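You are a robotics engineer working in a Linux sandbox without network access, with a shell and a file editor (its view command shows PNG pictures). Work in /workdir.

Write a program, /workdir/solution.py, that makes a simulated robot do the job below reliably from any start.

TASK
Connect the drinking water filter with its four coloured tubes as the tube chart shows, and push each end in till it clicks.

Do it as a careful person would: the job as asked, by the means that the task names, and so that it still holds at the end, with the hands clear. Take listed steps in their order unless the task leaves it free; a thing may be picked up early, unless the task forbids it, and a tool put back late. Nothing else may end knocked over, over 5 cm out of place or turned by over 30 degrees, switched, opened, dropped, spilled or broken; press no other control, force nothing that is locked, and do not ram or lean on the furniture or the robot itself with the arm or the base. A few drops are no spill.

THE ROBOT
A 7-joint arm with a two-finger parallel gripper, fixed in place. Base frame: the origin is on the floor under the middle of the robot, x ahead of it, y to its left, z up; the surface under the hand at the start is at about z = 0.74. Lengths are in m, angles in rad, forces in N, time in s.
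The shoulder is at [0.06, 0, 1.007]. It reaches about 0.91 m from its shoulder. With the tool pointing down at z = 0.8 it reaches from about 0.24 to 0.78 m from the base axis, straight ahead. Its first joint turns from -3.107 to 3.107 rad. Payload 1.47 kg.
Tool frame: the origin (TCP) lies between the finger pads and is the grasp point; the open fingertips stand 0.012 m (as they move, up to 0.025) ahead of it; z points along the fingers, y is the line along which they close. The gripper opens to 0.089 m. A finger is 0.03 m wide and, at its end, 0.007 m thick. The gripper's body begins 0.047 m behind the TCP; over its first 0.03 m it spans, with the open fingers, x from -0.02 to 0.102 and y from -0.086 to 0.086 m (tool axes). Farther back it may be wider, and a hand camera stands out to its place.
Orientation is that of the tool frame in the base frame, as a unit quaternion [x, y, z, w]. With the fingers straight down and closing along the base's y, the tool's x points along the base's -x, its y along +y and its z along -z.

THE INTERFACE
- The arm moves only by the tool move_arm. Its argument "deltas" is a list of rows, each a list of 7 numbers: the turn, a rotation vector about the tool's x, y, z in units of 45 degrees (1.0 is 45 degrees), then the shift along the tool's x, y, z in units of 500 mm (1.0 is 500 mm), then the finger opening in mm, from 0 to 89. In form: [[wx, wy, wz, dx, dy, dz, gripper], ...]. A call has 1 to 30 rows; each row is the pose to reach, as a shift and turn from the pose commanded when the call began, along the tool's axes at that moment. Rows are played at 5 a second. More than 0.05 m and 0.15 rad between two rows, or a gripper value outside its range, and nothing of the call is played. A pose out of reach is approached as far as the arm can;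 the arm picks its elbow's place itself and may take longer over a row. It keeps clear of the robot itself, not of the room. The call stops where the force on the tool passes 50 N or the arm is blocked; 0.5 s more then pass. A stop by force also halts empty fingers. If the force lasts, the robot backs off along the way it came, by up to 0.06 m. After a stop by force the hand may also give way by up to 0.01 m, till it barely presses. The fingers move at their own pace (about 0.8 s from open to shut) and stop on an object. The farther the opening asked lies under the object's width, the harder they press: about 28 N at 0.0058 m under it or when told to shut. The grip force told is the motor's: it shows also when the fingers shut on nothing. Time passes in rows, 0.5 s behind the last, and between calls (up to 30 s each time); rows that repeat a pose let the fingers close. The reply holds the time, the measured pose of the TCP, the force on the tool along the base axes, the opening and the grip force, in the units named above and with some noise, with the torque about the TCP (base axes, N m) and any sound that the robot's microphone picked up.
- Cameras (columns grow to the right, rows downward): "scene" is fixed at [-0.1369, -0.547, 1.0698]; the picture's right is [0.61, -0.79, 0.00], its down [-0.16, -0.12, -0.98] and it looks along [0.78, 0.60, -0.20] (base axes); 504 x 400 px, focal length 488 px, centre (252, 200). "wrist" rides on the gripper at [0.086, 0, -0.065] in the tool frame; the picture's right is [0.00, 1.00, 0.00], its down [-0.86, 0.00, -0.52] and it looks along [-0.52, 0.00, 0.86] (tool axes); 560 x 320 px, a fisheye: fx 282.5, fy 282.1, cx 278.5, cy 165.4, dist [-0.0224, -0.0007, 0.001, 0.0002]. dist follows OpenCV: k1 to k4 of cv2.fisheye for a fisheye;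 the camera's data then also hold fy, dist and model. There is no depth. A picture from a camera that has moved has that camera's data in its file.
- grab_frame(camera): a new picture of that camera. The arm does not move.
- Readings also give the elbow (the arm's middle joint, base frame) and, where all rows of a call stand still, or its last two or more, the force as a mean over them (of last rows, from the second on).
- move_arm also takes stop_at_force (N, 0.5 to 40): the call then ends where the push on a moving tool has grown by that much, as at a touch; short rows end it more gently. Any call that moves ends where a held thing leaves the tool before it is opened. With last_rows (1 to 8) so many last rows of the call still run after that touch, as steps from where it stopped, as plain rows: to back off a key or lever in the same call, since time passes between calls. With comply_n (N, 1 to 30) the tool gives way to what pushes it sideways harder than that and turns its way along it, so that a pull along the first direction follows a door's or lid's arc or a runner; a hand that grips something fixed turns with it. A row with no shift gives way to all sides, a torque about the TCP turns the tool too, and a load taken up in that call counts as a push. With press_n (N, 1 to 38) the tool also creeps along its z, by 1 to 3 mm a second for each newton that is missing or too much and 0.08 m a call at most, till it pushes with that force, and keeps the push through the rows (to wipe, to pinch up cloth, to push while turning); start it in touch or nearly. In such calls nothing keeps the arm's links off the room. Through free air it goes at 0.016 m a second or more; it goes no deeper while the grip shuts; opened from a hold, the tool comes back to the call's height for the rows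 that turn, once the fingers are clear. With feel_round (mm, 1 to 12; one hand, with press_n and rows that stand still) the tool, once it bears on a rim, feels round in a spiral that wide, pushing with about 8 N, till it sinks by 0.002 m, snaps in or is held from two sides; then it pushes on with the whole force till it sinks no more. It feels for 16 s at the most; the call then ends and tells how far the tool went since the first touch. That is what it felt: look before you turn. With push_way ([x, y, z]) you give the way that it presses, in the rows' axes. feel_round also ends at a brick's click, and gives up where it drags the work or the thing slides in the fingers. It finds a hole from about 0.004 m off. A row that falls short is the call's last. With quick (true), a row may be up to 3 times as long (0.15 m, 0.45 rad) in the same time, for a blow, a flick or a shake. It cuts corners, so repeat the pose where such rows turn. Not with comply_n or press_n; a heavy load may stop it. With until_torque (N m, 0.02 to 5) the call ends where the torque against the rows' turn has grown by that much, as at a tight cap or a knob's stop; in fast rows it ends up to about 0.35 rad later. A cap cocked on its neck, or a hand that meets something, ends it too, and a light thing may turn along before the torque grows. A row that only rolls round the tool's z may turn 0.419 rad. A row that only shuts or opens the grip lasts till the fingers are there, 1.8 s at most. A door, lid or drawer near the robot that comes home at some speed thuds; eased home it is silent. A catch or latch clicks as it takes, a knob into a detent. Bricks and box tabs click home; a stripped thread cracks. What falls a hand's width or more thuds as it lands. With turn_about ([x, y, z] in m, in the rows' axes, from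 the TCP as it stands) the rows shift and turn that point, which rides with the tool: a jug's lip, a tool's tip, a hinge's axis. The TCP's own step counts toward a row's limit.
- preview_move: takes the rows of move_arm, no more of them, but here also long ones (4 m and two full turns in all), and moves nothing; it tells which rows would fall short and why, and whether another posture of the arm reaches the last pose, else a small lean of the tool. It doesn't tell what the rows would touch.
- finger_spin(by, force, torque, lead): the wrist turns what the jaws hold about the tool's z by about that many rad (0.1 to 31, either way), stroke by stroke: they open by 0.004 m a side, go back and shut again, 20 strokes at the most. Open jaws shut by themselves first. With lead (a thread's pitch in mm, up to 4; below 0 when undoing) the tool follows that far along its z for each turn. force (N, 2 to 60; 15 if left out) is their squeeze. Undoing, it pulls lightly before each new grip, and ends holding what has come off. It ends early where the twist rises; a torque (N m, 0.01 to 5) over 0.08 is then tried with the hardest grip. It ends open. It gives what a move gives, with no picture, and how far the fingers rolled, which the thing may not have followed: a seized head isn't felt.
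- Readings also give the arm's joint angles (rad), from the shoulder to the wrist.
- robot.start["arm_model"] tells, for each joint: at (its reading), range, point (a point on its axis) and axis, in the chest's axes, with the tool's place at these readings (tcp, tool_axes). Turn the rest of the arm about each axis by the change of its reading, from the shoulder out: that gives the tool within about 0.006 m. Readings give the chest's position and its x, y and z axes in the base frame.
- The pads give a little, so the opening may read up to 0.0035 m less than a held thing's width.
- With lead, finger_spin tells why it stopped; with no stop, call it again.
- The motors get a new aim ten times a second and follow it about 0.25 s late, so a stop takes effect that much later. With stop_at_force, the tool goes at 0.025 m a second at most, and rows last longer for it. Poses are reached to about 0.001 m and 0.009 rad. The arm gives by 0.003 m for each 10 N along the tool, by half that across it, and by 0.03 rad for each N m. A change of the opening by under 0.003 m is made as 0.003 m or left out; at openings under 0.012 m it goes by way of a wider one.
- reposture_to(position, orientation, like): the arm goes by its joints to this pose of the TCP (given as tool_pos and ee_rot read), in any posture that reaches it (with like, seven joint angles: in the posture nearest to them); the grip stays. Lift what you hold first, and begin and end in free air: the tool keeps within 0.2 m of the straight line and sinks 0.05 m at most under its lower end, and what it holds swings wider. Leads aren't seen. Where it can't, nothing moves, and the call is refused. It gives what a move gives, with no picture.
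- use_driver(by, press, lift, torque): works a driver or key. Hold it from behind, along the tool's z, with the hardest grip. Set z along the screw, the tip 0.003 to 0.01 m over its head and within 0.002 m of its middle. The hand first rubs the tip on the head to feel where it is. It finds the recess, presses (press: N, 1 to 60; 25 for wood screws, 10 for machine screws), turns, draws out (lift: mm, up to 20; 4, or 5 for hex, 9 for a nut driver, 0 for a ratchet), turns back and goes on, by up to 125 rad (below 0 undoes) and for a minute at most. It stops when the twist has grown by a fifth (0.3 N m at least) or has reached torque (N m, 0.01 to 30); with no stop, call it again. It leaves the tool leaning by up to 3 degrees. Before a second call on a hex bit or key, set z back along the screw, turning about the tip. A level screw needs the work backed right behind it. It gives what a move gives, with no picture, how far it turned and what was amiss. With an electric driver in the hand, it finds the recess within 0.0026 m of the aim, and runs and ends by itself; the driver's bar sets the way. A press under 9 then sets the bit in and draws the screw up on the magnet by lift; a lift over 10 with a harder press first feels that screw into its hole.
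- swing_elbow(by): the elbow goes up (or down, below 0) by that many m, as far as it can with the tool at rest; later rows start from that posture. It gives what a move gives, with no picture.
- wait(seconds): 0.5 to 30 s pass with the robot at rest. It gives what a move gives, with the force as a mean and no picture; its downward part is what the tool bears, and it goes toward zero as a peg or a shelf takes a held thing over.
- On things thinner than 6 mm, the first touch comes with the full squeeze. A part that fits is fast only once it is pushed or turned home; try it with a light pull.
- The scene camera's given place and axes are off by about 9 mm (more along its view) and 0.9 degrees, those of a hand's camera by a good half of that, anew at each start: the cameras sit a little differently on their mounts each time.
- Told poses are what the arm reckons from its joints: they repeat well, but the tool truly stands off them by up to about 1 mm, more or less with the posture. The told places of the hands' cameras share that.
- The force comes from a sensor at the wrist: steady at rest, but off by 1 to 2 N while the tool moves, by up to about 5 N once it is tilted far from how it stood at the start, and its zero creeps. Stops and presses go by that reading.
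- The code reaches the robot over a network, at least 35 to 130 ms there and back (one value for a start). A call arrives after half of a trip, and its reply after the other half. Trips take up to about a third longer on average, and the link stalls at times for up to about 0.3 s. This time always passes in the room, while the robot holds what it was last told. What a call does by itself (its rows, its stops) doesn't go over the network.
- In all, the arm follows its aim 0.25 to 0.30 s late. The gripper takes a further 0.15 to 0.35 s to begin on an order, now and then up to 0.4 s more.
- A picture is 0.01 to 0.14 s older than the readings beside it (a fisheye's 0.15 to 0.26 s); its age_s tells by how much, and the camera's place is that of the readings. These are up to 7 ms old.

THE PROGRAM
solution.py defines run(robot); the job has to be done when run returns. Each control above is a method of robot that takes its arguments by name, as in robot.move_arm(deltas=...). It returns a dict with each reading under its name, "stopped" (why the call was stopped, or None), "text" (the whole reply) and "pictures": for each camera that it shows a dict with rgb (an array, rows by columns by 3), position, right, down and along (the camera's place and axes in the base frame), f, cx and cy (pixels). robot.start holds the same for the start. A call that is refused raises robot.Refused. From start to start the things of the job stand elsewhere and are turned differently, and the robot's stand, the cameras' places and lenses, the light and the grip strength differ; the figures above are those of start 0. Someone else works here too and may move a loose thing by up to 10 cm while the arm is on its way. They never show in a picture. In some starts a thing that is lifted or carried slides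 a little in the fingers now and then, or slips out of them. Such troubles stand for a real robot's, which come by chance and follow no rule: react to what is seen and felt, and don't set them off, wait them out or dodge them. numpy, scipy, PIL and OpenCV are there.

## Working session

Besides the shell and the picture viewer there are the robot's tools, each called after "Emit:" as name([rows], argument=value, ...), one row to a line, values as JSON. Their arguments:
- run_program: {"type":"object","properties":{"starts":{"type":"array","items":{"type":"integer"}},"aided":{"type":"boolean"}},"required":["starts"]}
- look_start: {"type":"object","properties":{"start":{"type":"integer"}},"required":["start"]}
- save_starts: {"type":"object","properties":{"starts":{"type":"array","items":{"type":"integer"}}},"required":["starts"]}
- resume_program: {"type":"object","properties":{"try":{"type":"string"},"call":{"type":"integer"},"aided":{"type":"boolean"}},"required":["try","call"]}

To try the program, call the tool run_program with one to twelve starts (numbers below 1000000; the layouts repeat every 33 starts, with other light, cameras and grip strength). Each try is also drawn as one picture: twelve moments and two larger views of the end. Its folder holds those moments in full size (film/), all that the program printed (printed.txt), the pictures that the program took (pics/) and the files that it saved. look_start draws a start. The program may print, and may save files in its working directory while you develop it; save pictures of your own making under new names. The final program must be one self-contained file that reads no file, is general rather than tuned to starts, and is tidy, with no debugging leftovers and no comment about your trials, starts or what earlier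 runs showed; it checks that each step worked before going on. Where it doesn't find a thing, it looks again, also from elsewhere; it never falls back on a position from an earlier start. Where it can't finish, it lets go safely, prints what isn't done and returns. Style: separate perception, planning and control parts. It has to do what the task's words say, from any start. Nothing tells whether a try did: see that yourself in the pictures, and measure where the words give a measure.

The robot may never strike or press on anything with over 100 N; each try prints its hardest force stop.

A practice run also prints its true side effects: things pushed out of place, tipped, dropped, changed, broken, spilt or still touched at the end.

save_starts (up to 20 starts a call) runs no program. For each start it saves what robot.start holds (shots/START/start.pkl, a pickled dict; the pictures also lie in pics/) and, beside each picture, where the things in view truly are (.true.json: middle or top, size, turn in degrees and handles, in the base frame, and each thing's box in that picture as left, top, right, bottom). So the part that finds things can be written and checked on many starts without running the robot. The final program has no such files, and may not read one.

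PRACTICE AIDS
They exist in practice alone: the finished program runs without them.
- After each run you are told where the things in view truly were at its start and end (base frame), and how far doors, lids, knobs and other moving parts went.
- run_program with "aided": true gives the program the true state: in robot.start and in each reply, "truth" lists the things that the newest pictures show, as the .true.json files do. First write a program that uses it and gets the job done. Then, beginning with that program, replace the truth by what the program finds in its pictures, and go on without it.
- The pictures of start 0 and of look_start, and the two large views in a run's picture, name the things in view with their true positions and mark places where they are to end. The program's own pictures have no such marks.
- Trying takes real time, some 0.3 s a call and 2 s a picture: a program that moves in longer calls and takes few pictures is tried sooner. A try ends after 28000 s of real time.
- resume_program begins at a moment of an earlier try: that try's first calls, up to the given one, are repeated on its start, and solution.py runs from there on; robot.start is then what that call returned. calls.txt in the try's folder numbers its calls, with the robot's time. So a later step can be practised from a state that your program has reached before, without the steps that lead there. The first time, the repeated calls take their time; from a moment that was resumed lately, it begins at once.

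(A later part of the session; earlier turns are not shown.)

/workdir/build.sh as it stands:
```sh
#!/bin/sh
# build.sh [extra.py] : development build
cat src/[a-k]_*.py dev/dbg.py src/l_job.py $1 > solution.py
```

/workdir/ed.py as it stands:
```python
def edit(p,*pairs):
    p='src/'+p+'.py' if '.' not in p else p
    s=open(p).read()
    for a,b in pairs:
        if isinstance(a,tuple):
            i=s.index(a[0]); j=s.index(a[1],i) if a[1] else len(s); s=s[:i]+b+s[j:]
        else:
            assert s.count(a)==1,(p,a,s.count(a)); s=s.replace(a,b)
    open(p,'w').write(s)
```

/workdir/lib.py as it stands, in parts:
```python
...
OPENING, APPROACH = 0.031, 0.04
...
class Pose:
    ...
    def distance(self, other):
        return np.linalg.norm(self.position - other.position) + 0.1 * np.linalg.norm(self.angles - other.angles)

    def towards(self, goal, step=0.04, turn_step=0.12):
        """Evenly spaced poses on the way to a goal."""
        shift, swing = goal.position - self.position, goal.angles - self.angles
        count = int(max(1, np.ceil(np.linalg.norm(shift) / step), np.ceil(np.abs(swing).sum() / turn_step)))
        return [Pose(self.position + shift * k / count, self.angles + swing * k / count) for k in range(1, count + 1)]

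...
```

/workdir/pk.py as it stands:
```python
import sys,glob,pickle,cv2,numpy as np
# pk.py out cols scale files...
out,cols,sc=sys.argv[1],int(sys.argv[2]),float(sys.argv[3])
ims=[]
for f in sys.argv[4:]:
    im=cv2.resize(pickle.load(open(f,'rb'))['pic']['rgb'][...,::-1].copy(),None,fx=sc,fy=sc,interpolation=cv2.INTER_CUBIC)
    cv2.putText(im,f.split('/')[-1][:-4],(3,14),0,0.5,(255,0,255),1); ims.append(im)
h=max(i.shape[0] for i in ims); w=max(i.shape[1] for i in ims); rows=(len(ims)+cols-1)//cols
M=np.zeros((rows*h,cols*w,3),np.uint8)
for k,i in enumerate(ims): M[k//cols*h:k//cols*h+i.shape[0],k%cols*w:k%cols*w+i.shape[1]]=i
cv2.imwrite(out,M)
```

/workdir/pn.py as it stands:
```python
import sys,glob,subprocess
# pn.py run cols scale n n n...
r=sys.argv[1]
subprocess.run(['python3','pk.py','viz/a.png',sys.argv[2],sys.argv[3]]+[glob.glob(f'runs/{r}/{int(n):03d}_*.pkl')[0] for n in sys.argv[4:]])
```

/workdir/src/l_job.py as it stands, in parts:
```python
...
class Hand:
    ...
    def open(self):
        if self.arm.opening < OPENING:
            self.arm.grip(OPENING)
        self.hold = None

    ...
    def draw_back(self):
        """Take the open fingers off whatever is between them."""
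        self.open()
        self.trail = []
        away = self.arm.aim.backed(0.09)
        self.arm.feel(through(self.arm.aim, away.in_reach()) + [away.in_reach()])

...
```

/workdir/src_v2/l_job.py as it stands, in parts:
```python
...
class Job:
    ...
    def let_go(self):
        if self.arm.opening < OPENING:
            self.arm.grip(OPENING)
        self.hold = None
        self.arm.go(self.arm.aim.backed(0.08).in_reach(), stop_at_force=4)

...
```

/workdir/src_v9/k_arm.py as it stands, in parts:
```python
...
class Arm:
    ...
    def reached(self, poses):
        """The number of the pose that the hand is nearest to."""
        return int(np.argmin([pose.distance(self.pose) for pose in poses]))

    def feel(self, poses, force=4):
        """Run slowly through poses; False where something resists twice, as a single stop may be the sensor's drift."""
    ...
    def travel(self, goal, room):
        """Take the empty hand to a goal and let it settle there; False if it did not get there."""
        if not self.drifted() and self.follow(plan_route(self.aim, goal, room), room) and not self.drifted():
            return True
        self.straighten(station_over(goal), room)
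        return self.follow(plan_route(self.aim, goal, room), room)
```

```bash
cd /workdir && cp -r src src_v10 && python - <<'F'
from ed import edit
edit('l_job',
('''        self.arm, self.hold, self.width, self.trail, self.unloaded = arm, None, 0.0, [], arm.wrench
''','''        self.arm, self.hold, self.width, self.unloaded = arm, None, 0.0, arm.wrench
        self.way_in, self.trail = [], []
'''),
('''        self.open()
        self.trail = []
        away =''','''        self.open()
        self.way_in, self.trail = [], []
        away ='''),
('''        """Return what is held to where it was taken, and draw back."""
        if self.hold:
            self.arm.feel(self.trail[::-1], 5)
        self.draw_back()
''','''        """Return what is held to where it was taken, and leave the way the hand came."""
        if self.hold:
            self.arm.feel(self.trail[::-1], 5)
        if self.way_in and min(pose.distance(self.arm.pose) for pose in self.way_in) < APPROACH + 0.02:
            self.open()
            self.arm.feel(self.way_in[self.arm.reached(self.way_in)::-1])
        self.draw_back()
'''),
('''        if not (self.arm.travel(entry or above, room) and (not entry or self.arm.feel(entry.towards(above, 0.01) + [above] * 3))):
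''','''        self.hand.way_in = [entry] + entry.towards(above, 0.01) if entry else []
        if not (self.arm.travel(entry or above, room) and (not entry or self.arm.feel(self.hand.way_in + [above] * 3))):
'''))
F
sh build.sh && timeout 500 python mock.py s 10 | tail -15; cat sm.sh; cat dev/dbg.py | head -60
```

```text
10 0.63  0.11 t 942 d8 ym CI180 4/3 | g PI98 5/2 | rmRS S165 10/8 | bm PO-150 1/0 {} ['solid -1']
for r in "$@"; do echo "== $r"; awk '/^   t=/{split($1,a,"=");t=a[2]} /^   pic/{p=$2} /^The |PLUGGED|^ second|^ first|^ shift|^ swivel|^ move|^ plan|^ spread|^ cost None|RESISTS|HELD|^ entry/{print int(t), "p" p, $0}' runs/$r/log.txt | sed 's/np.float64//g; s/array//g; s/  */ /g' | cut -c1-${W:-110}; done
import pickle, sys
np.set_printoptions(suppress=True, precision=4, linewidth=200)
CAP = 1800
class Cap(Exception): pass
DBG = {"n": 0, "truth": None}
import builtins, os
_log = None if sys.argv[0].endswith('.py') and os.path.exists('mklib.sh') or sys.argv[0] in ('-', '-c') and os.path.exists('mklib.sh') else open('log.txt', 'w', buffering=1)
def print(*a, **k):
    builtins.print(*a, **k, file=_log)
    if _log and a and isinstance(a[0], str) and a[0].startswith(('Not done', 'All eight', 'Stopping')): builtins.print(*a)
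def dbg_move(s, goal):
    r = s.reply
    if r['t'] > CAP: raise Cap()
    extra = [l for l in r['text'].split('\n') if l.split(':')[0] not in ('t','mean force','tool_pos','ee_rot','contact_force','ft_torque','gripper_width','grip_force','joint angles','elbow','chest position','chest axes',"joints allow a turn about the tool's z of")]
    print('   t=%.1f' % r['t'], s.pose.position.round(4), np.degrees(s.pose.angles).round().astype(int), 'err', ((s.pose.position - goal.position) * 1000).round(1), 'F', r['contact_force'], 'T', r['ft_torque'], 'w', r['gripper_width'], 'q', np.round(r['joint angles'], 1), 'el %.2f' % r['elbow'][2], *extra)
def dbg_state(job):
    DBG['states'] = DBG.get('states', 0) + 1
    sc = job.scene
    print(' STATE', DBG['states'], 'call', DBG.get('calls'))
    pickle.dump(dict(mount=job.eyes.mount, cast=job.eyes.cast, pose=sc.filter.pose, plugged=sc.plugged, places={t.colour: p for t, p in sc.places.items()}, hanging={t.colour: (e.shoulder, e.axis, c) for t, (e, c) in sc.hanging.items()}, az=job.arm.aim.angles[0]), open('state%02d.pk' % DBG['states'], 'wb'))
def dbg_pic(arm, reply, mount, cast, name=None, cam='wrist'):
    f = sys._getframe(2)
    while f.f_code.co_name in ('look_from', '<listcomp>'): f = f.f_back
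    name = name or f.f_code.co_name
    print('   pic', DBG['n'] + 1, name, *[l for l in reply['text'].split('\n') if 'heard' in l]); DBG['n'] += 1; DBG['truth'] = reply.get('truth')
    pickle.dump({'pic': dict(reply['pictures'][cam]), 'p': arm.pose.position, 'R': arm.pose.frame, 'truth': reply.get('truth'), 'w': arm.width, 'mount': mount, 'cast': cast}, open('%03d_%s_%s.pkl' % (DBG['n'], name, cam), 'wb'))
def dbg_end(e, col, tag=''):
    T = [t for t in DBG['truth'] or [] if t['name'] == col + ' tube end']
    c = e.shoulder - 0.0054 * e.axis
    s = ''
    if T:
        t = min(T, key=lambda t: np.linalg.norm(t['centre'] - c)); s = 'err %s true yaw %s tilt %s' % (np.round((c - t['centre']) * 1000, 1), t.get('yaw'), t.get('tilt'))
    print(' END', tag, col, 'm%.2f' % e.match, e.shoulder.round(4), 'az+90 %.0f' % np.degrees(wrap(np.arctan2(e.axis[1], e.axis[0]) + np.pi / 2)), 'tilt %.1f' % np.degrees(np.arccos(-e.axis[2])), s)
```

```bash
cd /workdir && python - <<'F'
from ed import edit
edit('l_job',
('''    def check(self):
''','''    def let_go(self):
        self.open()
        self.way_in, self.trail = [], []

    def check(self):
'''),
('''        self.open()
        self.way_in, self.trail = [], []
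        away =''','''        self.let_go()
        away ='''),
('''        self.hand.open()
        self.hand.trail = []
''','''        self.hand.let_go()
'''))
F
sh build.sh && timeout 500 python mock.py s 23 | tail -5; grep -n "let_go" solution.py
```

```text
23 0.58 -0.05 t 809 d8 y CI-45 4/1 | gm PI98 2/2 | r S53 5/3 | bm PO-165 2/1 {'g': 5} ['solid 0']
1659:    def let_go(self):
1694:        self.let_go()
1963:        self.hand.let_go()
```

Emit:
run_program(starts=[154,148,155,160,152,159,158,163,139,142,187,188], aided=true)

```text
start 154: the program ran to its end; ended at 1076 s after 507 calls; force stops 0; side effects: none; picture: runs/037_start154/film.png
truly, at the start (base frame, m): red tube middle [0.582, -0.344, 0.744]; red tube end middle [0.482, -0.353, 0.747], turned -72.0 degrees; red tube end middle [0.495, -0.395, 0.747], turned -72.0 degrees; yellow tube middle [0.802, 0.214, 0.744]; yellow tube end middle [0.7, 0.244, 0.747], turned -126.0 degrees; yellow tube end middle [0.674, 0.209, 0.747], turned -126.0 degrees; green tube middle [0.571, -0.262, 0.755]; green tube end middle [0.45, -0.216, 0.747], turned -97.0 degrees; green tube end middle [0.446, -0.259, 0.747], turned -97.0 degrees; blue tube middle [0.54, 0.203, 0.744]; blue tube end middle [0.441, 0.224, 0.747], turned -89.0 degrees; blue tube end middle [0.442, 0.18, 0.747], turned -89.0 degrees
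truly, at the end (base frame, m): red tube middle [0.616, 0.098, 0.911]; red tube end middle [0.686, 0.069, 0.822], turned -125.0 degrees; red tube end middle [0.546, 0.134, 0.822], turned -120.0 degrees; yellow tube middle [0.664, -0.052, 0.92]; yellow tube end middle [0.615, 0.071, 0.822], turned -102.0 degrees; yellow tube end middle [0.676, -0.181, 0.822], turned 93.0 degrees; green tube middle [0.564, -0.049, 0.925]; green tube end middle [0.543, 0.074, 0.822], turned -179.0 degrees; green tube end middle [0.604, -0.178, 0.822], turned -165.0 degrees; blue tube middle [0.605, -0.207, 0.912]; blue tube end middle [0.533, -0.176, 0.822], turned -76.0 degrees; blue tube end middle [0.674, -0.241, 0.822], turned -99.0 degrees; drinking water filter middle [0.61, -0.054, 0.778], turned -92.0 degrees
All eight ends are home.

start 148: the program ran to its end; ended at 1709 s after 742 calls; force stops 1, the hardest at 57 N; side effects: none; picture: runs/037_start148/film.png
truly, at the start (base frame, m): red tube middle [0.472, -0.364, 0.744]; red tube end middle [0.372, -0.35, 0.747], turned -86.0 degrees; red tube end middle [0.376, -0.394, 0.747], turned -86.0 degrees; yellow tube middle [0.479, 0.173, 0.744]; yellow tube end middle [0.372, 0.15, 0.747], turned -95.0 degrees; yellow tube end middle [0.368, 0.106, 0.747], turned -95.0 degrees; green tube middle [0.468, -0.238, 0.751]; green tube end middle [0.4, -0.175, 0.747], turned -64.0 degrees; green tube end middle [0.419, -0.214, 0.747], turned -63.0 degrees; blue tube middle [0.514, 0.276, 0.744]; blue tube end middle [0.421, 0.314, 0.747], turned -99.0 degrees; blue tube end middle [0.414, 0.27, 0.747], turned -99.0 degrees; drinking water filter middle [0.593, -0.052, 0.778], turned -90.0 degrees
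truly, at the end (base frame, m): red tube middle [0.588, 0.098, 0.912]; red tube end middle [0.66, 0.073, 0.822], turned -152.0 degrees; red tube end middle [0.516, 0.131, 0.822], turned -142.0 degrees; yellow tube middle [0.617, -0.058, 0.921]; yellow tube end middle [0.664, -0.176, 0.822], turned 75.0 degrees; yellow tube end middle [0.589, 0.072, 0.822], turned -123.0 degrees; green tube middle [0.577, -0.058, 0.864]; green tube end middle [0.517, 0.071, 0.822], turned -152.0 degrees; green tube end middle [0.592, -0.177, 0.822], turned 41.0 degrees; blue tube middle [0.593, -0.207, 0.913]; blue tube end middle [0.521, -0.179, 0.822], turned -55.0 degrees; blue tube end middle [0.665, -0.237, 0.822], turned -71.0 degrees; drinking water filter middle [0.591, -0.053, 0.778], turned -89.0 degrees; tube chart middle [0.836, 0.041, 0.873], turned -88.0 degrees
All eight ends are home.

start 155: the program ran to its end; ended at 988 s after 494 calls; force stops 0; side effects: none; picture: runs/037_start155/film.png
truly, at the start (base frame, m): red tube middle [0.572, -0.427, 0.747]; red tube end middle [0.472, -0.428, 0.748], turned -76.0 degrees; red tube end middle [0.482, -0.471, 0.748], turned -77.0 degrees; yellow tube middle [0.549, 0.209, 0.744]; yellow tube end middle [0.427, 0.251, 0.747], turned -102.0 degrees; yellow tube end middle [0.418, 0.208, 0.747], turned -102.0 degrees; green tube middle [0.634, -0.393, 0.745]; green tube end middle [0.52, -0.332, 0.747], turned -109.0 degrees; green tube end middle [0.51, -0.366, 0.748], turned -113.0 degrees; blue tube middle [0.717, 0.32, 0.744]; blue tube end middle [0.619, 0.342, 0.747], turned -90.0 degrees; blue tube end middle [0.619, 0.298, 0.747], turned -90.0 degrees
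truly, at the end (base frame, m): red tube middle [0.562, 0.101, 0.912]; red tube end middle [0.637, 0.083, 0.822], turned -129.0 degrees; red tube end middle [0.487, 0.123, 0.822], turned -142.0 degrees; yellow tube middle [0.589, -0.059, 0.915]; yellow tube end middle [0.566, 0.073, 0.822], turned 45.0 degrees; yellow tube end middle [0.67, -0.165, 0.822], turned -178.0 degrees; green tube middle [0.553, -0.056, 0.928]; green tube end middle [0.495, 0.063, 0.822], turned -165.0 degrees; green tube end middle [0.599, -0.174, 0.822], turned -145.0 degrees; blue tube middle [0.604, -0.202, 0.911]; blue tube end middle [0.528, -0.184, 0.822], turned -76.0 degrees; blue tube end middle [0.678, -0.225, 0.822], turned -92.0 degrees; drinking water filter middle [0.582, -0.051, 0.778], turned -82.0 degrees
All eight ends are home.

start 160: the program ran to its end; ended at 1051 s after 500 calls; force stops 0; side effects: none; picture: runs/037_start160/film.png
truly, at the start (base frame, m): red tube middle [0.66, -0.321, 0.744]; red tube end middle [0.572, -0.272, 0.747], turned -106.0 degrees; red tube end middle [0.559, -0.314, 0.747], turned -106.0 degrees; yellow tube middle [0.46, 0.245, 0.749]; yellow tube end middle [0.394, 0.241, 0.747], turned -129.0 degrees; yellow tube end middle [0.367, 0.206, 0.747], turned -128.0 degrees; green tube middle [0.611, -0.239, 0.744]; green tube end middle [0.485, -0.219, 0.747], turned -95.0 degrees; green tube end middle [0.481, -0.263, 0.747], turned -95.0 degrees; blue tube middle [0.534, 0.376, 0.744]; blue tube end middle [0.441, 0.413, 0.747], turned -99.0 degrees; blue tube end middle [0.434, 0.369, 0.747], turned -99.0 degrees; drinking water filter middle [0.581, 0.051, 0.778], turned -95.0 degrees
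truly, at the end (base frame, m): red tube middle [0.594, 0.201, 0.911]; red tube end middle [0.664, 0.169, 0.822], turned -141.0 degrees; red tube end middle [0.526, 0.241, 0.822], turned -126.0 degrees; yellow tube middle [0.651, 0.046, 0.885]; yellow tube end middle [0.642, -0.08, 0.822], turned 108.0 degrees; yellow tube end middle [0.592, 0.175, 0.822], turned -109.0 degrees; green tube middle [0.564, 0.057, 0.925]; green tube end middle [0.521, 0.181, 0.822], turned -175.0 degrees; green tube end middle [0.57, -0.073, 0.822], turned -142.0 degrees; blue tube middle [0.569, -0.102, 0.912]; blue tube end middle [0.498, -0.067, 0.822], turned -61.0 degrees; blue tube end middle [0.636, -0.14, 0.822], turned -69.0 degrees; drinking water filter middle [0.581, 0.051, 0.778], turned -95.0 degrees
All eight ends are home.

start 152: the program ran to its end; ended at 1315 s after 629 calls; force stops 0; side effects: none; picture: runs/037_start152/film.png
truly, at the start (base frame, m): red tube middle [0.511, -0.292, 0.744]; red tube end middle [0.412, -0.272, 0.747], turned -88.0 degrees; red tube end middle [0.413, -0.316, 0.747], turned -89.0 degrees; yellow tube middle [0.566, 0.318, 0.744]; yellow tube end middle [0.436, 0.319, 0.747], turned -80.0 degrees; yellow tube end middle [0.443, 0.276, 0.747], turned -82.0 degrees; green tube middle [0.465, -0.206, 0.753]; green tube end middle [0.381, -0.149, 0.747], turned -61.0 degrees; green tube end middle [0.402, -0.188, 0.747], turned -60.0 degrees; blue tube middle [0.659, 0.373, 0.747]; blue tube end middle [0.564, 0.347, 0.753], turned -61.0 degrees; blue tube end middle [0.574, 0.32, 0.748], turned -69.0 degrees; drinking water filter middle [0.586, 0.001, 0.778], turned -89.0 degrees
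truly, at the end (base frame, m): red tube middle [0.582, 0.152, 0.911]; red tube end middle [0.654, 0.127, 0.822], turned -120.0 degrees; red tube end middle [0.51, 0.184, 0.822], turned -113.0 degrees; yellow tube middle [0.596, -0.007, 0.909]; yellow tube end middle [0.661, -0.122, 0.822], turned -37.0 degrees; yellow tube end middle [0.583, 0.125, 0.822], turned -102.0 degrees; green tube middle [0.513, -0.017, 0.872]; green tube end middle [0.511, 0.123, 0.822], turned -170.0 degrees; green tube end middle [0.589, -0.124, 0.822], turned -172.0 degrees; blue tube middle [0.589, -0.155, 0.912]; blue tube end middle [0.517, -0.126, 0.822], turned -29.0 degrees; blue tube end middle [0.662, -0.183, 0.822], turned -84.0 degrees; drinking water filter middle [0.586, 0.001, 0.778], turned -89.0 degrees
All eight ends are home.

start 159: the program ran to its end; ended at 960 s after 442 calls; force stops 0; side effects: none; picture: runs/037_start159/film.png
truly, at the start (base frame, m): red tube middle [0.568, -0.306, 0.744]; red tube end middle [0.468, -0.317, 0.747], turned -71.0 degrees; red tube end middle [0.482, -0.358, 0.747], turned -71.0 degrees; yellow tube middle [0.498, 0.269, 0.753]; yellow tube end middle [0.393, 0.276, 0.747], turned -110.0 degrees; yellow tube end middle [0.378, 0.235, 0.747], turned -110.0 degrees; green tube middle [0.483, -0.212, 0.745]; green tube end middle [0.411, -0.115, 0.747], turned -84.0 degrees; green tube end middle [0.414, -0.159, 0.747], turned -87.0 degrees; blue tube middle [0.528, 0.346, 0.744]; blue tube end middle [0.429, 0.363, 0.747], turned -87.0 degrees; blue tube end middle [0.431, 0.319, 0.747], turned -87.0 degrees; drinking water filter middle [0.586, 0.043, 0.778], turned -94.0 degrees
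truly, at the end (base frame, m): red tube middle [0.597, 0.194, 0.911]; red tube end middle [0.666, 0.163, 0.822], turned -138.0 degrees; red tube end middle [0.528, 0.232, 0.822], turned -128.0 degrees; yellow tube middle [0.61, 0.03, 0.886]; yellow tube end middle [0.649, -0.086, 0.822], turned -47.0 degrees; yellow tube end middle [0.595, 0.167, 0.822], turned -106.0 degrees; green tube middle [0.489, 0.027, 0.863]; green tube end middle [0.523, 0.173, 0.822], turned -160.0 degrees; green tube end middle [0.577, -0.081, 0.822], turned -167.0 degrees; blue tube middle [0.576, -0.11, 0.912]; blue tube end middle [0.506, -0.077, 0.822], turned -50.0 degrees; blue tube end middle [0.644, -0.146, 0.822], turned -78.0 degrees; drinking water filter middle [0.586, 0.043, 0.778], turned -94.0 degrees
All eight ends are home.

start 158: the program ran to its end; ended at 969 s after 471 calls; force stops 0; side effects: none; picture: runs/037_start158/film.png
truly, at the start (base frame, m): red tube middle [0.621, -0.292, 0.744]; red tube end middle [0.521, -0.3, 0.747], turned -73.0 degrees; red tube end middle [0.534, -0.342, 0.747], turned -73.0 degrees; yellow tube middle [0.71, 0.344, 0.744]; yellow tube end middle [0.581, 0.349, 0.747], turned -83.0 degrees; yellow tube end middle [0.586, 0.305, 0.747], turned -83.0 degrees; green tube middle [0.538, -0.169, 0.746]; green tube end middle [0.437, -0.105, 0.747], turned -73.0 degrees; green tube end middle [0.45, -0.147, 0.747], turned -72.0 degrees; blue tube middle [0.675, 0.453, 0.744]; blue tube end middle [0.585, 0.497, 0.747], turned -103.0 degrees; blue tube end middle [0.575, 0.454, 0.747], turned -103.0 degrees
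truly, at the end (base frame, m): red tube middle [0.651, 0.199, 0.911]; red tube end middle [0.724, 0.177, 0.822], turned -126.0 degrees; red tube end middle [0.578, 0.231, 0.822], turned -112.0 degrees; yellow tube middle [0.663, 0.038, 0.911]; yellow tube end middle [0.734, -0.073, 0.822], turned 9.0 degrees; yellow tube end middle [0.652, 0.174, 0.822], turned -103.0 degrees; green tube middle [0.581, 0.028, 0.883]; green tube end middle [0.58, 0.171, 0.822], turned -164.0 degrees; green tube end middle [0.662, -0.076, 0.822], turned 173.0 degrees; blue tube middle [0.665, -0.104, 0.912]; blue tube end middle [0.59, -0.079, 0.822], turned -71.0 degrees; blue tube end middle [0.736, -0.133, 0.822], turned -83.0 degrees; drinking water filter middle [0.657, 0.049, 0.778], turned -88.0 degrees
All eight ends are home.

start 163: the program ran to its end; ended at 965 s after 490 calls; force stops 0; side effects: none; picture: runs/037_start163/film.png
truly, at the start (base frame, m): red tube middle [0.67, -0.35, 0.744]; red tube end middle [0.57, -0.364, 0.747], turned -69.0 degrees; red tube end middle [0.586, -0.405, 0.747], turned -69.0 degrees; yellow tube middle [0.507, 0.226, 0.744]; yellow tube end middle [0.384, 0.249, 0.747], turned -101.0 degrees; yellow tube end middle [0.376, 0.206, 0.747], turned -101.0 degrees; green tube middle [0.476, -0.173, 0.751]; green tube end middle [0.365, -0.131, 0.747], turned -60.0 degrees; green tube end middle [0.388, -0.168, 0.747], turned -59.0 degrees; blue tube middle [0.671, 0.351, 0.744]; blue tube end middle [0.595, 0.416, 0.747], turned -118.0 degrees; blue tube end middle [0.574, 0.378, 0.747], turned -118.0 degrees; drinking water filter middle [0.595, -0.012, 0.778], turned -90.0 degrees; tube chart middle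 [0.843, -0.032, 0.873], turned -95.0 degrees
truly, at the end (base frame, m): red tube middle [0.594, 0.14, 0.91]; red tube end middle [0.666, 0.114, 0.822], turned -112.0 degrees; red tube end middle [0.523, 0.173, 0.822], turned -111.0 degrees; yellow tube middle [0.605, -0.023, 0.91]; yellow tube end middle [0.595, 0.113, 0.822], turned 49.0 degrees; yellow tube end middle [0.667, -0.136, 0.822], turned 177.0 degrees; green tube middle [0.508, -0.026, 0.877]; green tube end middle [0.522, 0.113, 0.822], turned 175.0 degrees; green tube end middle [0.595, -0.136, 0.822], turned 158.0 degrees; blue tube middle [0.597, -0.165, 0.912]; blue tube end middle [0.523, -0.137, 0.822], turned -70.0 degrees; blue tube end middle [0.667, -0.197, 0.822], turned -85.0 degrees; drinking water filter middle [0.595, -0.012, 0.778], turned -90.0 degrees
All eight ends are home.

start 139: the program ran to its end; ended at 930 s after 423 calls; force stops 0; side effects: none; picture: runs/037_start139/film.png
truly, at the start (base frame, m): red tube middle [0.659, -0.262, 0.744]; red tube end middle [0.568, -0.305, 0.747], turned -52.0 degrees; red tube end middle [0.595, -0.34, 0.747], turned -52.0 degrees; yellow tube middle [0.516, 0.417, 0.744]; yellow tube end middle [0.396, 0.366, 0.747], turned -57.0 degrees; yellow tube end middle [0.42, 0.329, 0.747], turned -57.0 degrees; green tube middle [0.538, -0.145, 0.745]; green tube end middle [0.45, -0.053, 0.747], turned -101.0 degrees; green tube end middle [0.441, -0.096, 0.747], turned -101.0 degrees; blue tube middle [0.613, 0.566, 0.744]; blue tube end middle [0.522, 0.525, 0.747], turned -53.0 degrees; blue tube end middle [0.548, 0.49, 0.747], turned -53.0 degrees; drinking water filter middle [0.618, 0.111,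 0.778], turned -91.0 degrees
truly, at the end (base frame, m): red tube middle [0.621, 0.261, 0.91]; red tube end middle [0.693, 0.234, 0.822], turned -126.0 degrees; red tube end middle [0.551, 0.297, 0.822], turned -105.0 degrees; yellow tube middle [0.625, 0.099, 0.912]; yellow tube end middle [0.688, -0.016, 0.822], turned 32.0 degrees; yellow tube end middle [0.621, 0.235, 0.822], turned -99.0 degrees; green tube middle [0.536, 0.105, 0.902]; green tube end middle [0.616, -0.014, 0.822], turned 178.0 degrees; green tube end middle [0.549, 0.237, 0.822], turned -172.0 degrees; blue tube middle [0.616, -0.042, 0.912]; blue tube end middle [0.544, -0.013, 0.822], turned -64.0 degrees; blue tube end middle [0.686, -0.076, 0.822], turned -87.0 degrees; drinking water filter middle [0.618, 0.111, 0.778], turned -91.0 degrees
All eight ends are home.

start 142: the program ran to its end; ended at 1087 s after 521 calls; force stops 0; side effects: none; picture: runs/037_start142/film.png
truly, at the start (base frame, m): red tube middle [0.741, -0.277, 0.747]; red tube end middle [0.66, -0.331, 0.748], turned -44.0 degrees; red tube end middle [0.671, -0.347, 0.748], turned -56.0 degrees; yellow tube middle [0.614, 0.421, 0.744]; yellow tube end middle [0.485, 0.405, 0.747], turned -73.0 degrees; yellow tube end middle [0.498, 0.363, 0.747], turned -73.0 degrees; green tube middle [0.667, -0.24, 0.744]; green tube end middle [0.554, -0.175, 0.747], turned -111.0 degrees; green tube end middle [0.541, -0.217, 0.747], turned -110.0 degrees; blue tube middle [0.613, 0.536, 0.744]; blue tube end middle [0.513, 0.533, 0.747], turned -76.0 degrees; blue tube end middle [0.524, 0.491, 0.747], turned -76.0 degrees
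truly, at the end (base frame, m): red tube middle [0.629, 0.261, 0.908]; red tube end middle [0.7, 0.237, 0.822], turned -101.0 degrees; red tube end middle [0.557, 0.297, 0.822], turned -64.0 degrees; yellow tube middle [0.634, 0.1, 0.911]; yellow tube end middle [0.7, -0.013, 0.822], turned 18.0 degrees; yellow tube end middle [0.629, 0.236, 0.822], turned -96.0 degrees; green tube middle [0.601, 0.112, 0.93]; green tube end middle [0.557, 0.236, 0.822], turned -137.0 degrees; green tube end middle [0.628, -0.013, 0.822], turned -113.0 degrees; blue tube middle [0.63, -0.042, 0.912]; blue tube end middle [0.557, -0.013, 0.822], turned -51.0 degrees; blue tube end middle [0.7, -0.073, 0.822], turned -79.0 degrees; drinking water filter middle [0.628, 0.112, 0.778], turned -90.0 degrees
All eight ends are home.

start 187: the program ran to its end; ended at 923 s after 485 calls; force stops 0; side effects: none; picture: runs/037_start187/film.png
truly, at the start (base frame, m): red tube middle [0.582, -0.344, 0.744]; red tube end middle [0.482, -0.353, 0.747], turned -72.0 degrees; red tube end middle [0.495, -0.395, 0.747], turned -72.0 degrees; yellow tube middle [0.802, 0.214, 0.744]; yellow tube end middle [0.7, 0.244, 0.747], turned -126.0 degrees; yellow tube end middle [0.674, 0.209, 0.747], turned -126.0 degrees; green tube middle [0.571, -0.262, 0.755]; green tube end middle [0.45, -0.216, 0.747], turned -97.0 degrees; green tube end middle [0.446, -0.259, 0.747], turned -97.0 degrees; blue tube middle [0.54, 0.203, 0.744]; blue tube end middle [0.441, 0.224, 0.747], turned -89.0 degrees; blue tube end middle [0.442, 0.18, 0.747], turned -89.0 degrees; drinking water filter middle [0.61, -0.054, 0.778], turned -92.0 degrees
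truly, at the end (base frame, m): red tube middle [0.615, 0.097, 0.912]; red tube end middle [0.686, 0.069, 0.822], turned -149.0 degrees; red tube end middle [0.546, 0.134, 0.822], turned -130.0 degrees; yellow tube middle [0.629, -0.053, 0.89]; yellow tube end middle [0.615, 0.071, 0.822], turned -119.0 degrees; yellow tube end middle [0.676, -0.181, 0.822], turned -13.0 degrees; green tube middle [0.591, -0.055, 0.923]; green tube end middle [0.604, -0.178, 0.822], turned 13.0 degrees; green tube end middle [0.543, 0.074, 0.822], turned -10.0 degrees; blue tube middle [0.606, -0.206, 0.912]; blue tube end middle [0.533, -0.176, 0.822], turned -54.0 degrees; blue tube end middle [0.674, -0.241, 0.822], turned -64.0 degrees; drinking water filter middle [0.61, -0.054, 0.778], turned -92.0 degrees
All eight ends are home.

start 188: the program ran to its end; ended at 947 s after 488 calls; force stops 0; side effects: none; picture: runs/037_start188/film.png
truly, at the start (base frame, m): red tube middle [0.572, -0.427, 0.747]; red tube end middle [0.472, -0.428, 0.748], turned -76.0 degrees; red tube end middle [0.482, -0.471, 0.748], turned -77.0 degrees; yellow tube middle [0.549, 0.209, 0.744]; yellow tube end middle [0.427, 0.251, 0.747], turned -102.0 degrees; yellow tube end middle [0.418, 0.208, 0.747], turned -102.0 degrees; green tube middle [0.634, -0.393, 0.745]; green tube end middle [0.52, -0.332, 0.747], turned -109.0 degrees; green tube end middle [0.51, -0.366, 0.748], turned -113.0 degrees; blue tube middle [0.717, 0.32, 0.744]; blue tube end middle [0.619, 0.342, 0.747], turned -90.0 degrees; blue tube end middle [0.619, 0.298, 0.747], turned -90.0 degrees; drinking water filter middle [0.582, -0.051, 0.778], turned -82.0 degrees
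truly, at the end (base frame, m): red tube middle [0.562, 0.1, 0.912]; red tube end middle [0.637, 0.083, 0.822], turned -139.0 degrees; red tube end middle [0.487, 0.123, 0.822], turned -148.0 degrees; yellow tube middle [0.59, -0.058, 0.916]; yellow tube end middle [0.566, 0.073, 0.822], turned 38.0 degrees; yellow tube end middle [0.67, -0.165, 0.822], turned -176.0 degrees; green tube middle [0.552, -0.056, 0.928]; green tube end middle [0.495, 0.063, 0.823], turned -173.0 degrees; green tube end middle [0.599, -0.174, 0.822], turned -151.0 degrees; blue tube middle [0.604, -0.203, 0.912]; blue tube end middle [0.528, -0.184, 0.823], turned -71.0 degrees; blue tube end middle [0.678, -0.225, 0.822], turned -93.0 degrees; drinking water filter middle [0.582, -0.051, 0.778], turned -82.0 degrees
All eight ends are home.
```

```bash
cd /workdir && cp -r src src_v11 && W=150 sh sm.sh 037_start148; grep -n "stopped\|force" runs/037_start148/log.txt | grep -v "grown\|touch" | cut -c1-330 | head -20
```

```text
== 037_start148
26 p8 plan 6.6 1.6 lean 45 [176. 45. 0.] 1
53 p10 first CARBON IN 172 1
95 p12 PLUGGED yellow CARBON IN 1 0.001
143 p19 second SEDIMENT OUT 3.1 1.9 lean 45 [ 43. -11. -6.] round -132 to -158 wide 0.0
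224 p22 PLUGGED yellow SEDIMENT OUT 1 0.001
231 p24 plan 5.5 3.2 lean 53 [-155. 37. -0.] -1
260 p26 first POLISH IN 90 -1
307 p28 PLUGGED green POLISH IN 1 0.001
345 p35 second CARBON OUT 9.2 7.3 lean 60 [-152. -11. 24.] round 82 to -105 wide 0.19
345 p35 entry [-0.01 0.023 0.03 ]
363 p36 The green tube: the end is not where it was.
404 p42 second CARBON OUT 12.8 11.5 lean 39 [-153. 11. 16.] round 82 to -98 wide 0.19
404 p42 entry [-0.039 0.022 0.03 ]
437 p43 The green tube: the end is not where it was.
479 p49 second CARBON OUT 11.5 9.6 lean 60 [-151. -22. 36.] round 85 to -105 wide 0.19
502 p49 The green tube: the hand does not get to it.
542 p55 second CARBON OUT 13.8 12.5 lean 25 [-154. 15. 22.] round 85 to -90 wide 0.19
542 p55 entry [-0.045 -0.001 0.03 ]
577 p56 The green tube: the end is not where it was.
620 p62 second CARBON OUT 12.7 10.8 lean 60 [-151. -28. 41.] round 86 to -105 wide 0.19
620 p62 entry [ 0.005 -0.045 0.03 ]
642 p62 The green tube: the hand does not get to it.
676 p68 second CARBON OUT 16.0 14.0 lean 68 [-146. -33. 45.] round 86 to -112 wide 0.19
676 p68 entry [-0.004 0.045 0. ]
697 p68 The green tube: the hand does not get to it.
715 p71 plan 3.8 1.2 lean 39 [-176. 51. -0.] 1
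743 p73 first SUPPLY 150 1
802 p75 PLUGGED red SUPPLY 1 0.0015000000000000005
832 p82 second SEDIMENT IN 1.9 0.6 lean 32 [ 99. -39. 12.] round -59 to 90 wide 0.0
894 p85 PLUGGED red SEDIMENT IN 1 0.001
905 p87 plan 2.6 1.1 lean 39 [171. 51. 0.] -1
936 p89 first POLISH OUT -165 -1
990 p91 PLUGGED blue POLISH OUT 1 0.001
1013 p96 second TAP 0.7 0.4 lean 32 [-104. -41. -10.] round 28 to -120 wide 0.0
1070 p99 PLUGGED blue TAP 1 0.0005
1124 p110 shift 27.7 ((4.2), ([0., 0., 0.]), ([-148., -30., 44.]), 0, ([-0.057, -0.02 , 0.002]))
1124 p110 entry [ 0.005 -0.045 0.03 ]
1147 p110 The green tube: the hand does not get to it.
1179 p116 shift 28.9 ((6.4), ([-0.011, 0.033, 0.059]), ([ 34., 2., -37.]), 0, ([-0.057, -0.021, 0.003]))
1253 p121 shift 29.8 ((6.8), ([-0.051, 0.004, 0.04 ]), ([-147., -0., 30.]), 0, ([-0.056, -0.025, 0.003]))
1272 p121 HELD 0.0
1296 p121 The green tube: something is in the fingers' way.
1335 p127 shift 30.2 ((7.6), ([-0.084, -0.04 , 0.018]), ([-65., -50., 19.]), 0, ([-0.056, -0.025, 0.003]))
1365 p127 The green tube: it is caught on the way.
1409 p133 shift 25.7 ((3.6), ([0., 0., 0.]), ([-63., 23., 20.]), -15, ([-0.041, 0.023, 0.001]))
1409 p133 entry [-0.021 -0.014 0. ]
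1497 p139 shift 23.9 ((2.6), ([0., 0., 0.]), ([ 5., 21., -30.]), 0, ([-0.029, 0.014, -0. ]))
1578 p145 second CARBON OUT 32.7 2.7 lean 32 [ 2. 39. -12.] round 137 to 120 wide 0.16
1668 p148 PLUGGED green CARBON OUT 1 0.0005
40:   t=69.4 [0.5712 0.0699 0.8544] [173 -45   0] err [0.2 0.2 9.8] F [-1.6, -0.1, 2.1] T [0.02, 0.0, 0.02] w 0.0168 q [ 0.1  0.2  0.   2.3 -2.2  0.2 -0.8] el 1.29 stopped in row 13: the force on the tool changed by as much as was asked; the commanded pose now lies on the row's line, as far along as the tool got
43:   t=73.7 [0.572  0.0752 0.8506] [173 -45   0] err [0.3 0.1 7.2] F [-1.3, -0.1, 2.1] T [0.04, -0.01, 0.03] w 0.0168 q [ 0.1  0.2  0.   2.3 -2.2  0.2 -0.8] el 1.29 stopped in row 12: the force on the tool changed by as much as was asked; the commanded pose now lies on the row's line, as far along as the tool got
144:   t=200.9 [ 0.6526 -0.1887  0.8607] [-158  -45    0] err [ 0.2  0.3 10.7] F [-1.1, 0.2, 2.0] T [-0.04, 0.02, -0.01] w 0.0147 q [-0.4  0.4 -0.1  2.   1.4  0.6  1.2] el 1.25 stopped in row 13: the force on the tool changed by as much as was asked; the commanded pose now lies on the row's line, as far along as the tool got
147:   t=205.5 [ 0.6513 -0.1833  0.8559] [-157  -45    0] err [1.  0.6 6.2] F [1.6, 0.9, 1.8] T [-0.02, -0.1, -0.02] w 0.0147 q [-0.4  0.4 -0.   2.   1.4  0.6  1.2] el 1.25 stopped in row 14: the force on the tool changed by as much as was asked; the commanded pose now lies on the row's line, as far along as the tool got
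211:   t=246.1 [ 0.4143 -0.1673  0.772 ] [-156   37    0] err [-2.4 -0.3  1.7] F [-2.1, -0.1, 4.0] T [-0.06, 0.23, -0.01] w 0.0168 q [-0.1  0.5 -0.1  2.1 -0.4  1.2  2.7] el 1.25 stops so far: 1, the hardest at 57 N stopped in row 4: the force on the tool passed its limit at 57 N (the readings are from after the stop); the comman
225:   t=283.6 [0.517  0.0974 0.854 ] [ 90 -53   0] err [ 1.8  0.5 10.1] F [-2.1, 0.6, 1.7] T [0.09, -0.2, 0.22] w 0.0163 q [ 0.6  0.5  0.   1.8 -0.8  1.4 -0.6] el 1.24 stops so far: 1, the hardest at 57 N stopped in row 13: the force on the tool changed by as much as was asked; the commanded pose now lies on the row's line, as 
228:   t=287.7 [0.5207 0.0966 0.8495] [ 90 -53   0] err [ 0.  -0.3  6.5] F [-1.5, 0.0, 1.7] T [0.13, -0.22, 0.23] w 0.0163 q [ 0.6  0.5 -0.   1.8 -0.8  1.4 -0.6] el 1.23 stops so far: 1, the hardest at 57 N stopped in row 12: the force on the tool changed by as much as was asked; the commanded pose now lies on the row's line, as
542:   t=766.8 [0.4988 0.1387 0.8565] [150 -39   0] err [0.1 0.3 9.9] F [-2.2, 0.7, 3.2] T [0.11, -0.03, 0.05] w 0.0168 q [-0.1  0.   0.6  2.5 -1.3  0.6 -1.1] el 1.30 stops so far: 1, the hardest at 57 N stopped in row 13: the force on the tool changed by as much as was asked; the commanded pose now lies on the row's line, as fa
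545:   t=770.2 [0.5017 0.1427 0.8566] [150 -39   0] err [ 0.3 -0.4 11. ] F [-1.7, 0.9, 3.5] T [0.1, 0.04, 0.01] w 0.0168 q [-0.1  0.   0.6  2.5 -1.2  0.6 -1.1] el 1.30 stops so far: 1, the hardest at 57 N stopped in row 8: the force on the tool changed by as much as was asked; the commanded pose now lies on the row's line, as fa
549:   t=773.5 [0.4998 0.1439 0.8568] [150 -39   0] err [ 0.1 -0.2 11.2] F [-2.1, 0.6, 3.2] T [0.09, -0.01, 0.03] w 0.0168 q [-0.1  0.   0.6  2.5 -1.2  0.6 -1.1] el 1.30 stops so far: 1, the hardest at 57 N stopped in row 8: the force on the tool changed by as much as was asked; the commanded pose now lies on the row's line, as 
553:   t=777.8 [0.5039 0.1418 0.8524] [151 -40   0] err [ 0.7 -0.3  6.8] F [-1.0, 0.4, 3.7] T [0.09, -0.06, 0.05] w 0.0168 q [-0.1  0.1  0.6  2.5 -1.3  0.6 -1.1] el 1.30 stops so far: 1, the hardest at 57 N stopped in row 12: the force on the tool changed by as much as was asked; the commanded pose now lies on the row's line, as
654:   t=869.4 [0.6585 0.0855 0.8594] [ 90 -32   1] err [-0.8 -0.6 10.1] F [-1.7, 1.0, 2.1] T [-0.01, -0.28, 0.12] w 0.0161 q [ 0.1  0.7  0.3  1.4 -0.7  1.4 -0.9] el 1.19 stops so far: 1, the hardest at 57 N stopped in row 12: the force on the tool changed by as much as was asked; the commanded pose now lies on the row's line, a
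657:   t=874.0 [0.6648 0.0868 0.8557] [ 90 -32   0] err [0.  0.7 7.3] F [-1.5, 0.8, 2.3] T [0.01, -0.25, 0.11] w 0.0156 q [ 0.1  0.8  0.3  1.3 -0.7  1.4 -0.9] el 1.18 stops so far: 1, the hardest at 57 N stopped in row 14: the force on the tool changed by as much as was asked; the commanded pose now lies on the row's line, as fa
740:   t=959.3 [ 0.5026 -0.1899  0.8551] [-165  -39    0] err [ 0.3 -0.9 10.7] F [-1.8, -0.1, 2.6] T [-0.01, -0.01, -0.03] w 0.0168 q [-0.7  0.1  0.2  2.4  1.4  0.4  1.2] el 1.30 stops so far: 1, the hardest at 57 N stopped in row 11: the force on the tool changed by as much as was asked; the commanded pose now lies on the row's
743:   t=962.8 [ 0.5011 -0.1844  0.8551] [-165  -39    0] err [ 0.2 -0.7 11. ] F [-1.7, -0.1, 2.8] T [-0.01, 0.0, -0.03] w 0.0168 q [-0.7  0.1  0.2  2.5  1.4  0.4  1.2] el 1.30 stops so far: 1, the hardest at 57 N stopped in row 8: the force on the tool changed by as much as was asked; the commanded pose now lies on the row's li
747:   t=966.1 [ 0.4986 -0.184   0.8554] [-165  -39    0] err [-0.3  0.2 11.3] F [-1.5, -0.2, 2.9] T [-0.01, 0.02, -0.02] w 0.0168 q [-0.7  0.   0.2  2.5  1.4  0.4  1.2] el 1.30 stops so far: 1, the hardest at 57 N stopped in row 7: the force on the tool changed by as much as was asked; the commanded pose now lies on the row's l
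751:   t=970.3 [ 0.5031 -0.1829  0.8505] [-165  -39    0] err [0.3 0.3 6.4] F [-0.9, 0.1, 2.2] T [-0.01, -0.01, -0.03] w 0.0168 q [-0.7  0.1  0.2  2.5  1.4  0.4  1.1] el 1.30 stops so far: 1, the hardest at 57 N stopped in row 12: the force on the tool changed by as much as was asked; the commanded pose now lies on the row's lin
835:   t=1047.6 [ 0.6631 -0.2533  0.8599] [-120  -32    0] err [-0.4 -0.6 11. ] F [-0.6, -0.3, 1.4] T [-0.03, -0.05, 0.01] w 0.0168 q [-0.8  0.8  0.4  1.3  0.3  1.1  1.4] el 1.18 stops so far: 1, the hardest at 57 N stopped in row 11: the force on the tool changed by as much as was asked; the commanded pose now lies on the row's
838:   t=1052.0 [ 0.659  -0.25    0.8554] [-120  -32    0] err [ 0.3 -0.   6.6] F [-0.8, -0.2, 1.3] T [0.0, -0.14, -0.03] w 0.0168 q [-0.8  0.8  0.4  1.4  0.3  1.1  1.4] el 1.18 stops so far: 1, the hardest at 57 N stopped in row 13: the force on the tool changed by as much as was asked; the commanded pose now lies on the row's 
1046:   t=1364.4 [ 0.3689 -0.0153  0.8844] [-65 -50  19] err [33.1 14.5 58. ] F [4.1, 0.5, -1.7] T [0.12, 0.11, 0.0] w 0.0053 q [-0.3 -0.  -0.3  2.5  0.7  1.4  0.3] el 1.30 stops so far: 1, the hardest at 57 N stopped in row 5: the force on the tool changed by as much as was asked; the commanded pose now lies on the row's line, 
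```

```bash
cd /workdir && sed -n 196,216p runs/037_start148/log.txt | cut -c1-420; grep -h "passed its limit" runs/03[5-7]*/log.txt runs/027*/log.txt | cut -c1-200; grep -l "passed its limit" runs/03[5-7]*/log.txt runs/027*/log.txt
```

```text
  plug yellow 0.76 1.0
 PLUGGED yellow SEDIMENT OUT 1 0.001
 END plug yellow m0.00 [ 0.6657 -0.1775  0.8166] az+90 -90 tilt 0.0 err [-0.3 -0.5 -0. ] true yaw 78.0 tilt 2
 STATE 4 call None
   t=228.9 [ 0.409  -0.2043  0.8591] [-105  -12    0] err [-1.3  0.3  1.8] F [0.0, 0.2, -0.3] T [-0.01, -0.01, 0.01] w 0.0308 q [-0.3 -0.  -0.3  2.4  0.3  0.9  1.1] el 1.30
   pic 23 locate
   t=231.4 [ 0.4301 -0.126   0.8351] [-105   33   -1] err [-1.2  0.5  1.8] F [-1.0, 0.3, 0.4] T [0.0, -0.16, 0.09] w 0.0308 q [-0.1  0.1  0.   2.4 -0.7  0.9  2.3] el 1.30
   pic 24 locate
 END found2 green m0.89 [ 0.3959 -0.1765  0.7469] az+90 -65 tilt 89.8 err [ 0.8  0.7 -0.1] true yaw -64.0 tilt 90
 END found2 green m0.88 [ 0.4155 -0.2159  0.7453] az+90 -64 tilt 86.8 err [ 1.3  0.5 -1.5] true yaw -63.0 tilt 90
 plan 5.5 3.2 lean 53 [-155.   37.   -0.] -1
   t=238.4 [ 0.416  -0.1663  0.8115] [-155   37    0] err [-1.1  0.6  1.4] F [0.4, 0.2, -1.2] T [-0.05, 0.13, 0.0] w 0.0308 q [-0.1  0.4 -0.1  2.  -0.4  1.3  2.7] el 1.26
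   pic 25 take
 END take green m0.92 [ 0.3955 -0.1766  0.7477] az+90 -66 tilt 90.0 err [0.4 0.6 0.7] true yaw -64.0 tilt 90
   t=244.1 [ 0.4155 -0.1668  0.7723] [-156   37    0] err [-1.2  0.2  2. ] F [-0.3, 0.4, 0.6] T [-0.01, -0.13, 0.05] w 0.0308 q [-0.1  0.5 -0.1  2.1 -0.4  1.2  2.7] el 1.25
   t=246.1 [ 0.4143 -0.1673  0.772 ] [-156   37    0] err [-2.4 -0.3  1.7] F [-2.1, -0.1, 4.0] T [-0.06, 0.23, -0.01] w 0.0168 q [-0.1  0.5 -0.1  2.1 -0.4  1.2  2.7] el 1.25 stops so far: 1, the hardest at 57 N stopped in row 4: the force on the tool passed its limit at 57 N (the readings are from after the stop); the commanded pose is now the measured one
   t=247.1 [ 0.4182 -0.1662  0.7751] [-156   37    0] err [ 1.5  0.8 -0.2] F [-0.1, 0.2, -1.6] T [-0.06, 0.1, 0.01] w 0.0168 q [-0.1  0.5 -0.1  2.  -0.4  1.2  2.7] el 1.25 stops so far: 1, the hardest at 57 N
 drag 0
   t=260.6 [ 0.4578 -0.1484  1.0822] [-156  -21    0] err [2.6 1.2 0.4] F [-0.4, 0.1, 1.0] T [-0.02, 0.02, -0.02] w 0.0168 q [-0.2 -0.4 -0.3  2.2  0.2  1.1  2.2] el 1.30 stops so far: 1, the hardest at 57 N
   pic 26 plug_first
 areas [ 51. 245.]
   t=287.4 [ 0.4177 -0.1669  0.7717] [-155   37    1] err [ 1.2 -0.7  1.9] F [-0.7, -0.3, -0.7] T [-0.06, 0.0, -0.01] w 0.0308 q [-0.1  0.5 -0.1  2.1 -0.4  1.2  2.7] el 1.25 stops so far: 1, the harde
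   t=246.1 [ 0.4143 -0.1673  0.772 ] [-156   37    0] err [-2.4 -0.3  1.7] F [-2.1, -0.1, 4.0] T [-0.06, 0.23, -0.01] w 0.0168 q [-0.1  0.5 -0.1  2.1 -0.4  1.2  2.7] el 1.25 stops so far: 1, the harde
   t=93.3 [0.4316 0.392  0.8976] [167   4  -1] err [-30.3  13.4  84.2] F [0.8, 0.0, 0.0] T [0.0, -0.03, 0.01] w 0.0164 q [ 0.2  0.4  0.6  1.8 -0.2  1.  -2. ] el 1.26 stops so far: 1, the hardest at 11
   t=144.4 [0.4286 0.6014 0.8884] [165 -10  -2] err [10.5 -4.4 31.2] F [0.1, -0.6, 0.8] T [0.05, 0.05, 0.07] w 0.0312 q [ 0.7  1.   0.7  1.  -0.7  1.3 -1.5] el 1.14 stops so far: 4, the hardest at 119
   t=154.3 [0.3768 0.5121 1.0013] [164  -7  -5] err [-41.3 -93.7 144.1] F [0.8, -2.4, 3.0] T [0.15, 0.05, 0.02] w 0.0308 q [ 1.   0.3  0.1  1.5 -0.1  1.2 -1.8] el 1.27 stops so far: 5, the hardest at 
   t=159.2 [0.4304 0.5215 0.8972] [130  12  -1] err [-33.5 -21.2  64. ] F [-1.5, -0.7, 3.7] T [0.18, -0.06, 0.07] w 0.0312 q [ 0.9  0.6  0.   1.5  0.2  1.  -1.5] el 1.22 stops so far: 6, the hardest a
   t=167.5 [0.4494 0.5337 0.9042] [126  34  -6] err [-14.5  -9.   71. ] F [0.8, -2.1, 3.1] T [0.25, 0.19, -0.01] w 0.0312 q [ 0.7  0.6  0.2  1.6  0.6  0.9 -1.7] el 1.22 stops so far: 7, the hardest at
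runs/036_start115/log.txt
runs/037_start148/log.txt
runs/027_start33/log.txt
```

```bash
cd /workdir && python pn.py 037_start148 2 1.6 23 24 25 26; ls runs | tail -60 | tr '\n' ' '
```

```text
024_start28 024_start31 024_start7 025_start20 026_start20 027_start29 027_start32 027_start33 027_start40 027_start45 027_start49 027_start53 027_start55 027_start58 027_start59 027_start60 027_start61 028_start33 029_start33 030_start33 031_start33 032_start49 033_start49 034_start49 035_start66 035_start67 035_start76 035_start82 035_start86 035_start88 035_start91 035_start92 035_start93 035_start94 035_start96 035_start97 036_start109 036_start110 036_start114 036_start115 036_start116 036_start118 036_start119 036_start121 036_start122 036_start126 036_start127 036_start130 037_start139 037_start142 037_start148 037_start152 037_start154 037_start155 037_start158 037_start159 037_start160 037_start163 037_start187 037_start188 
```

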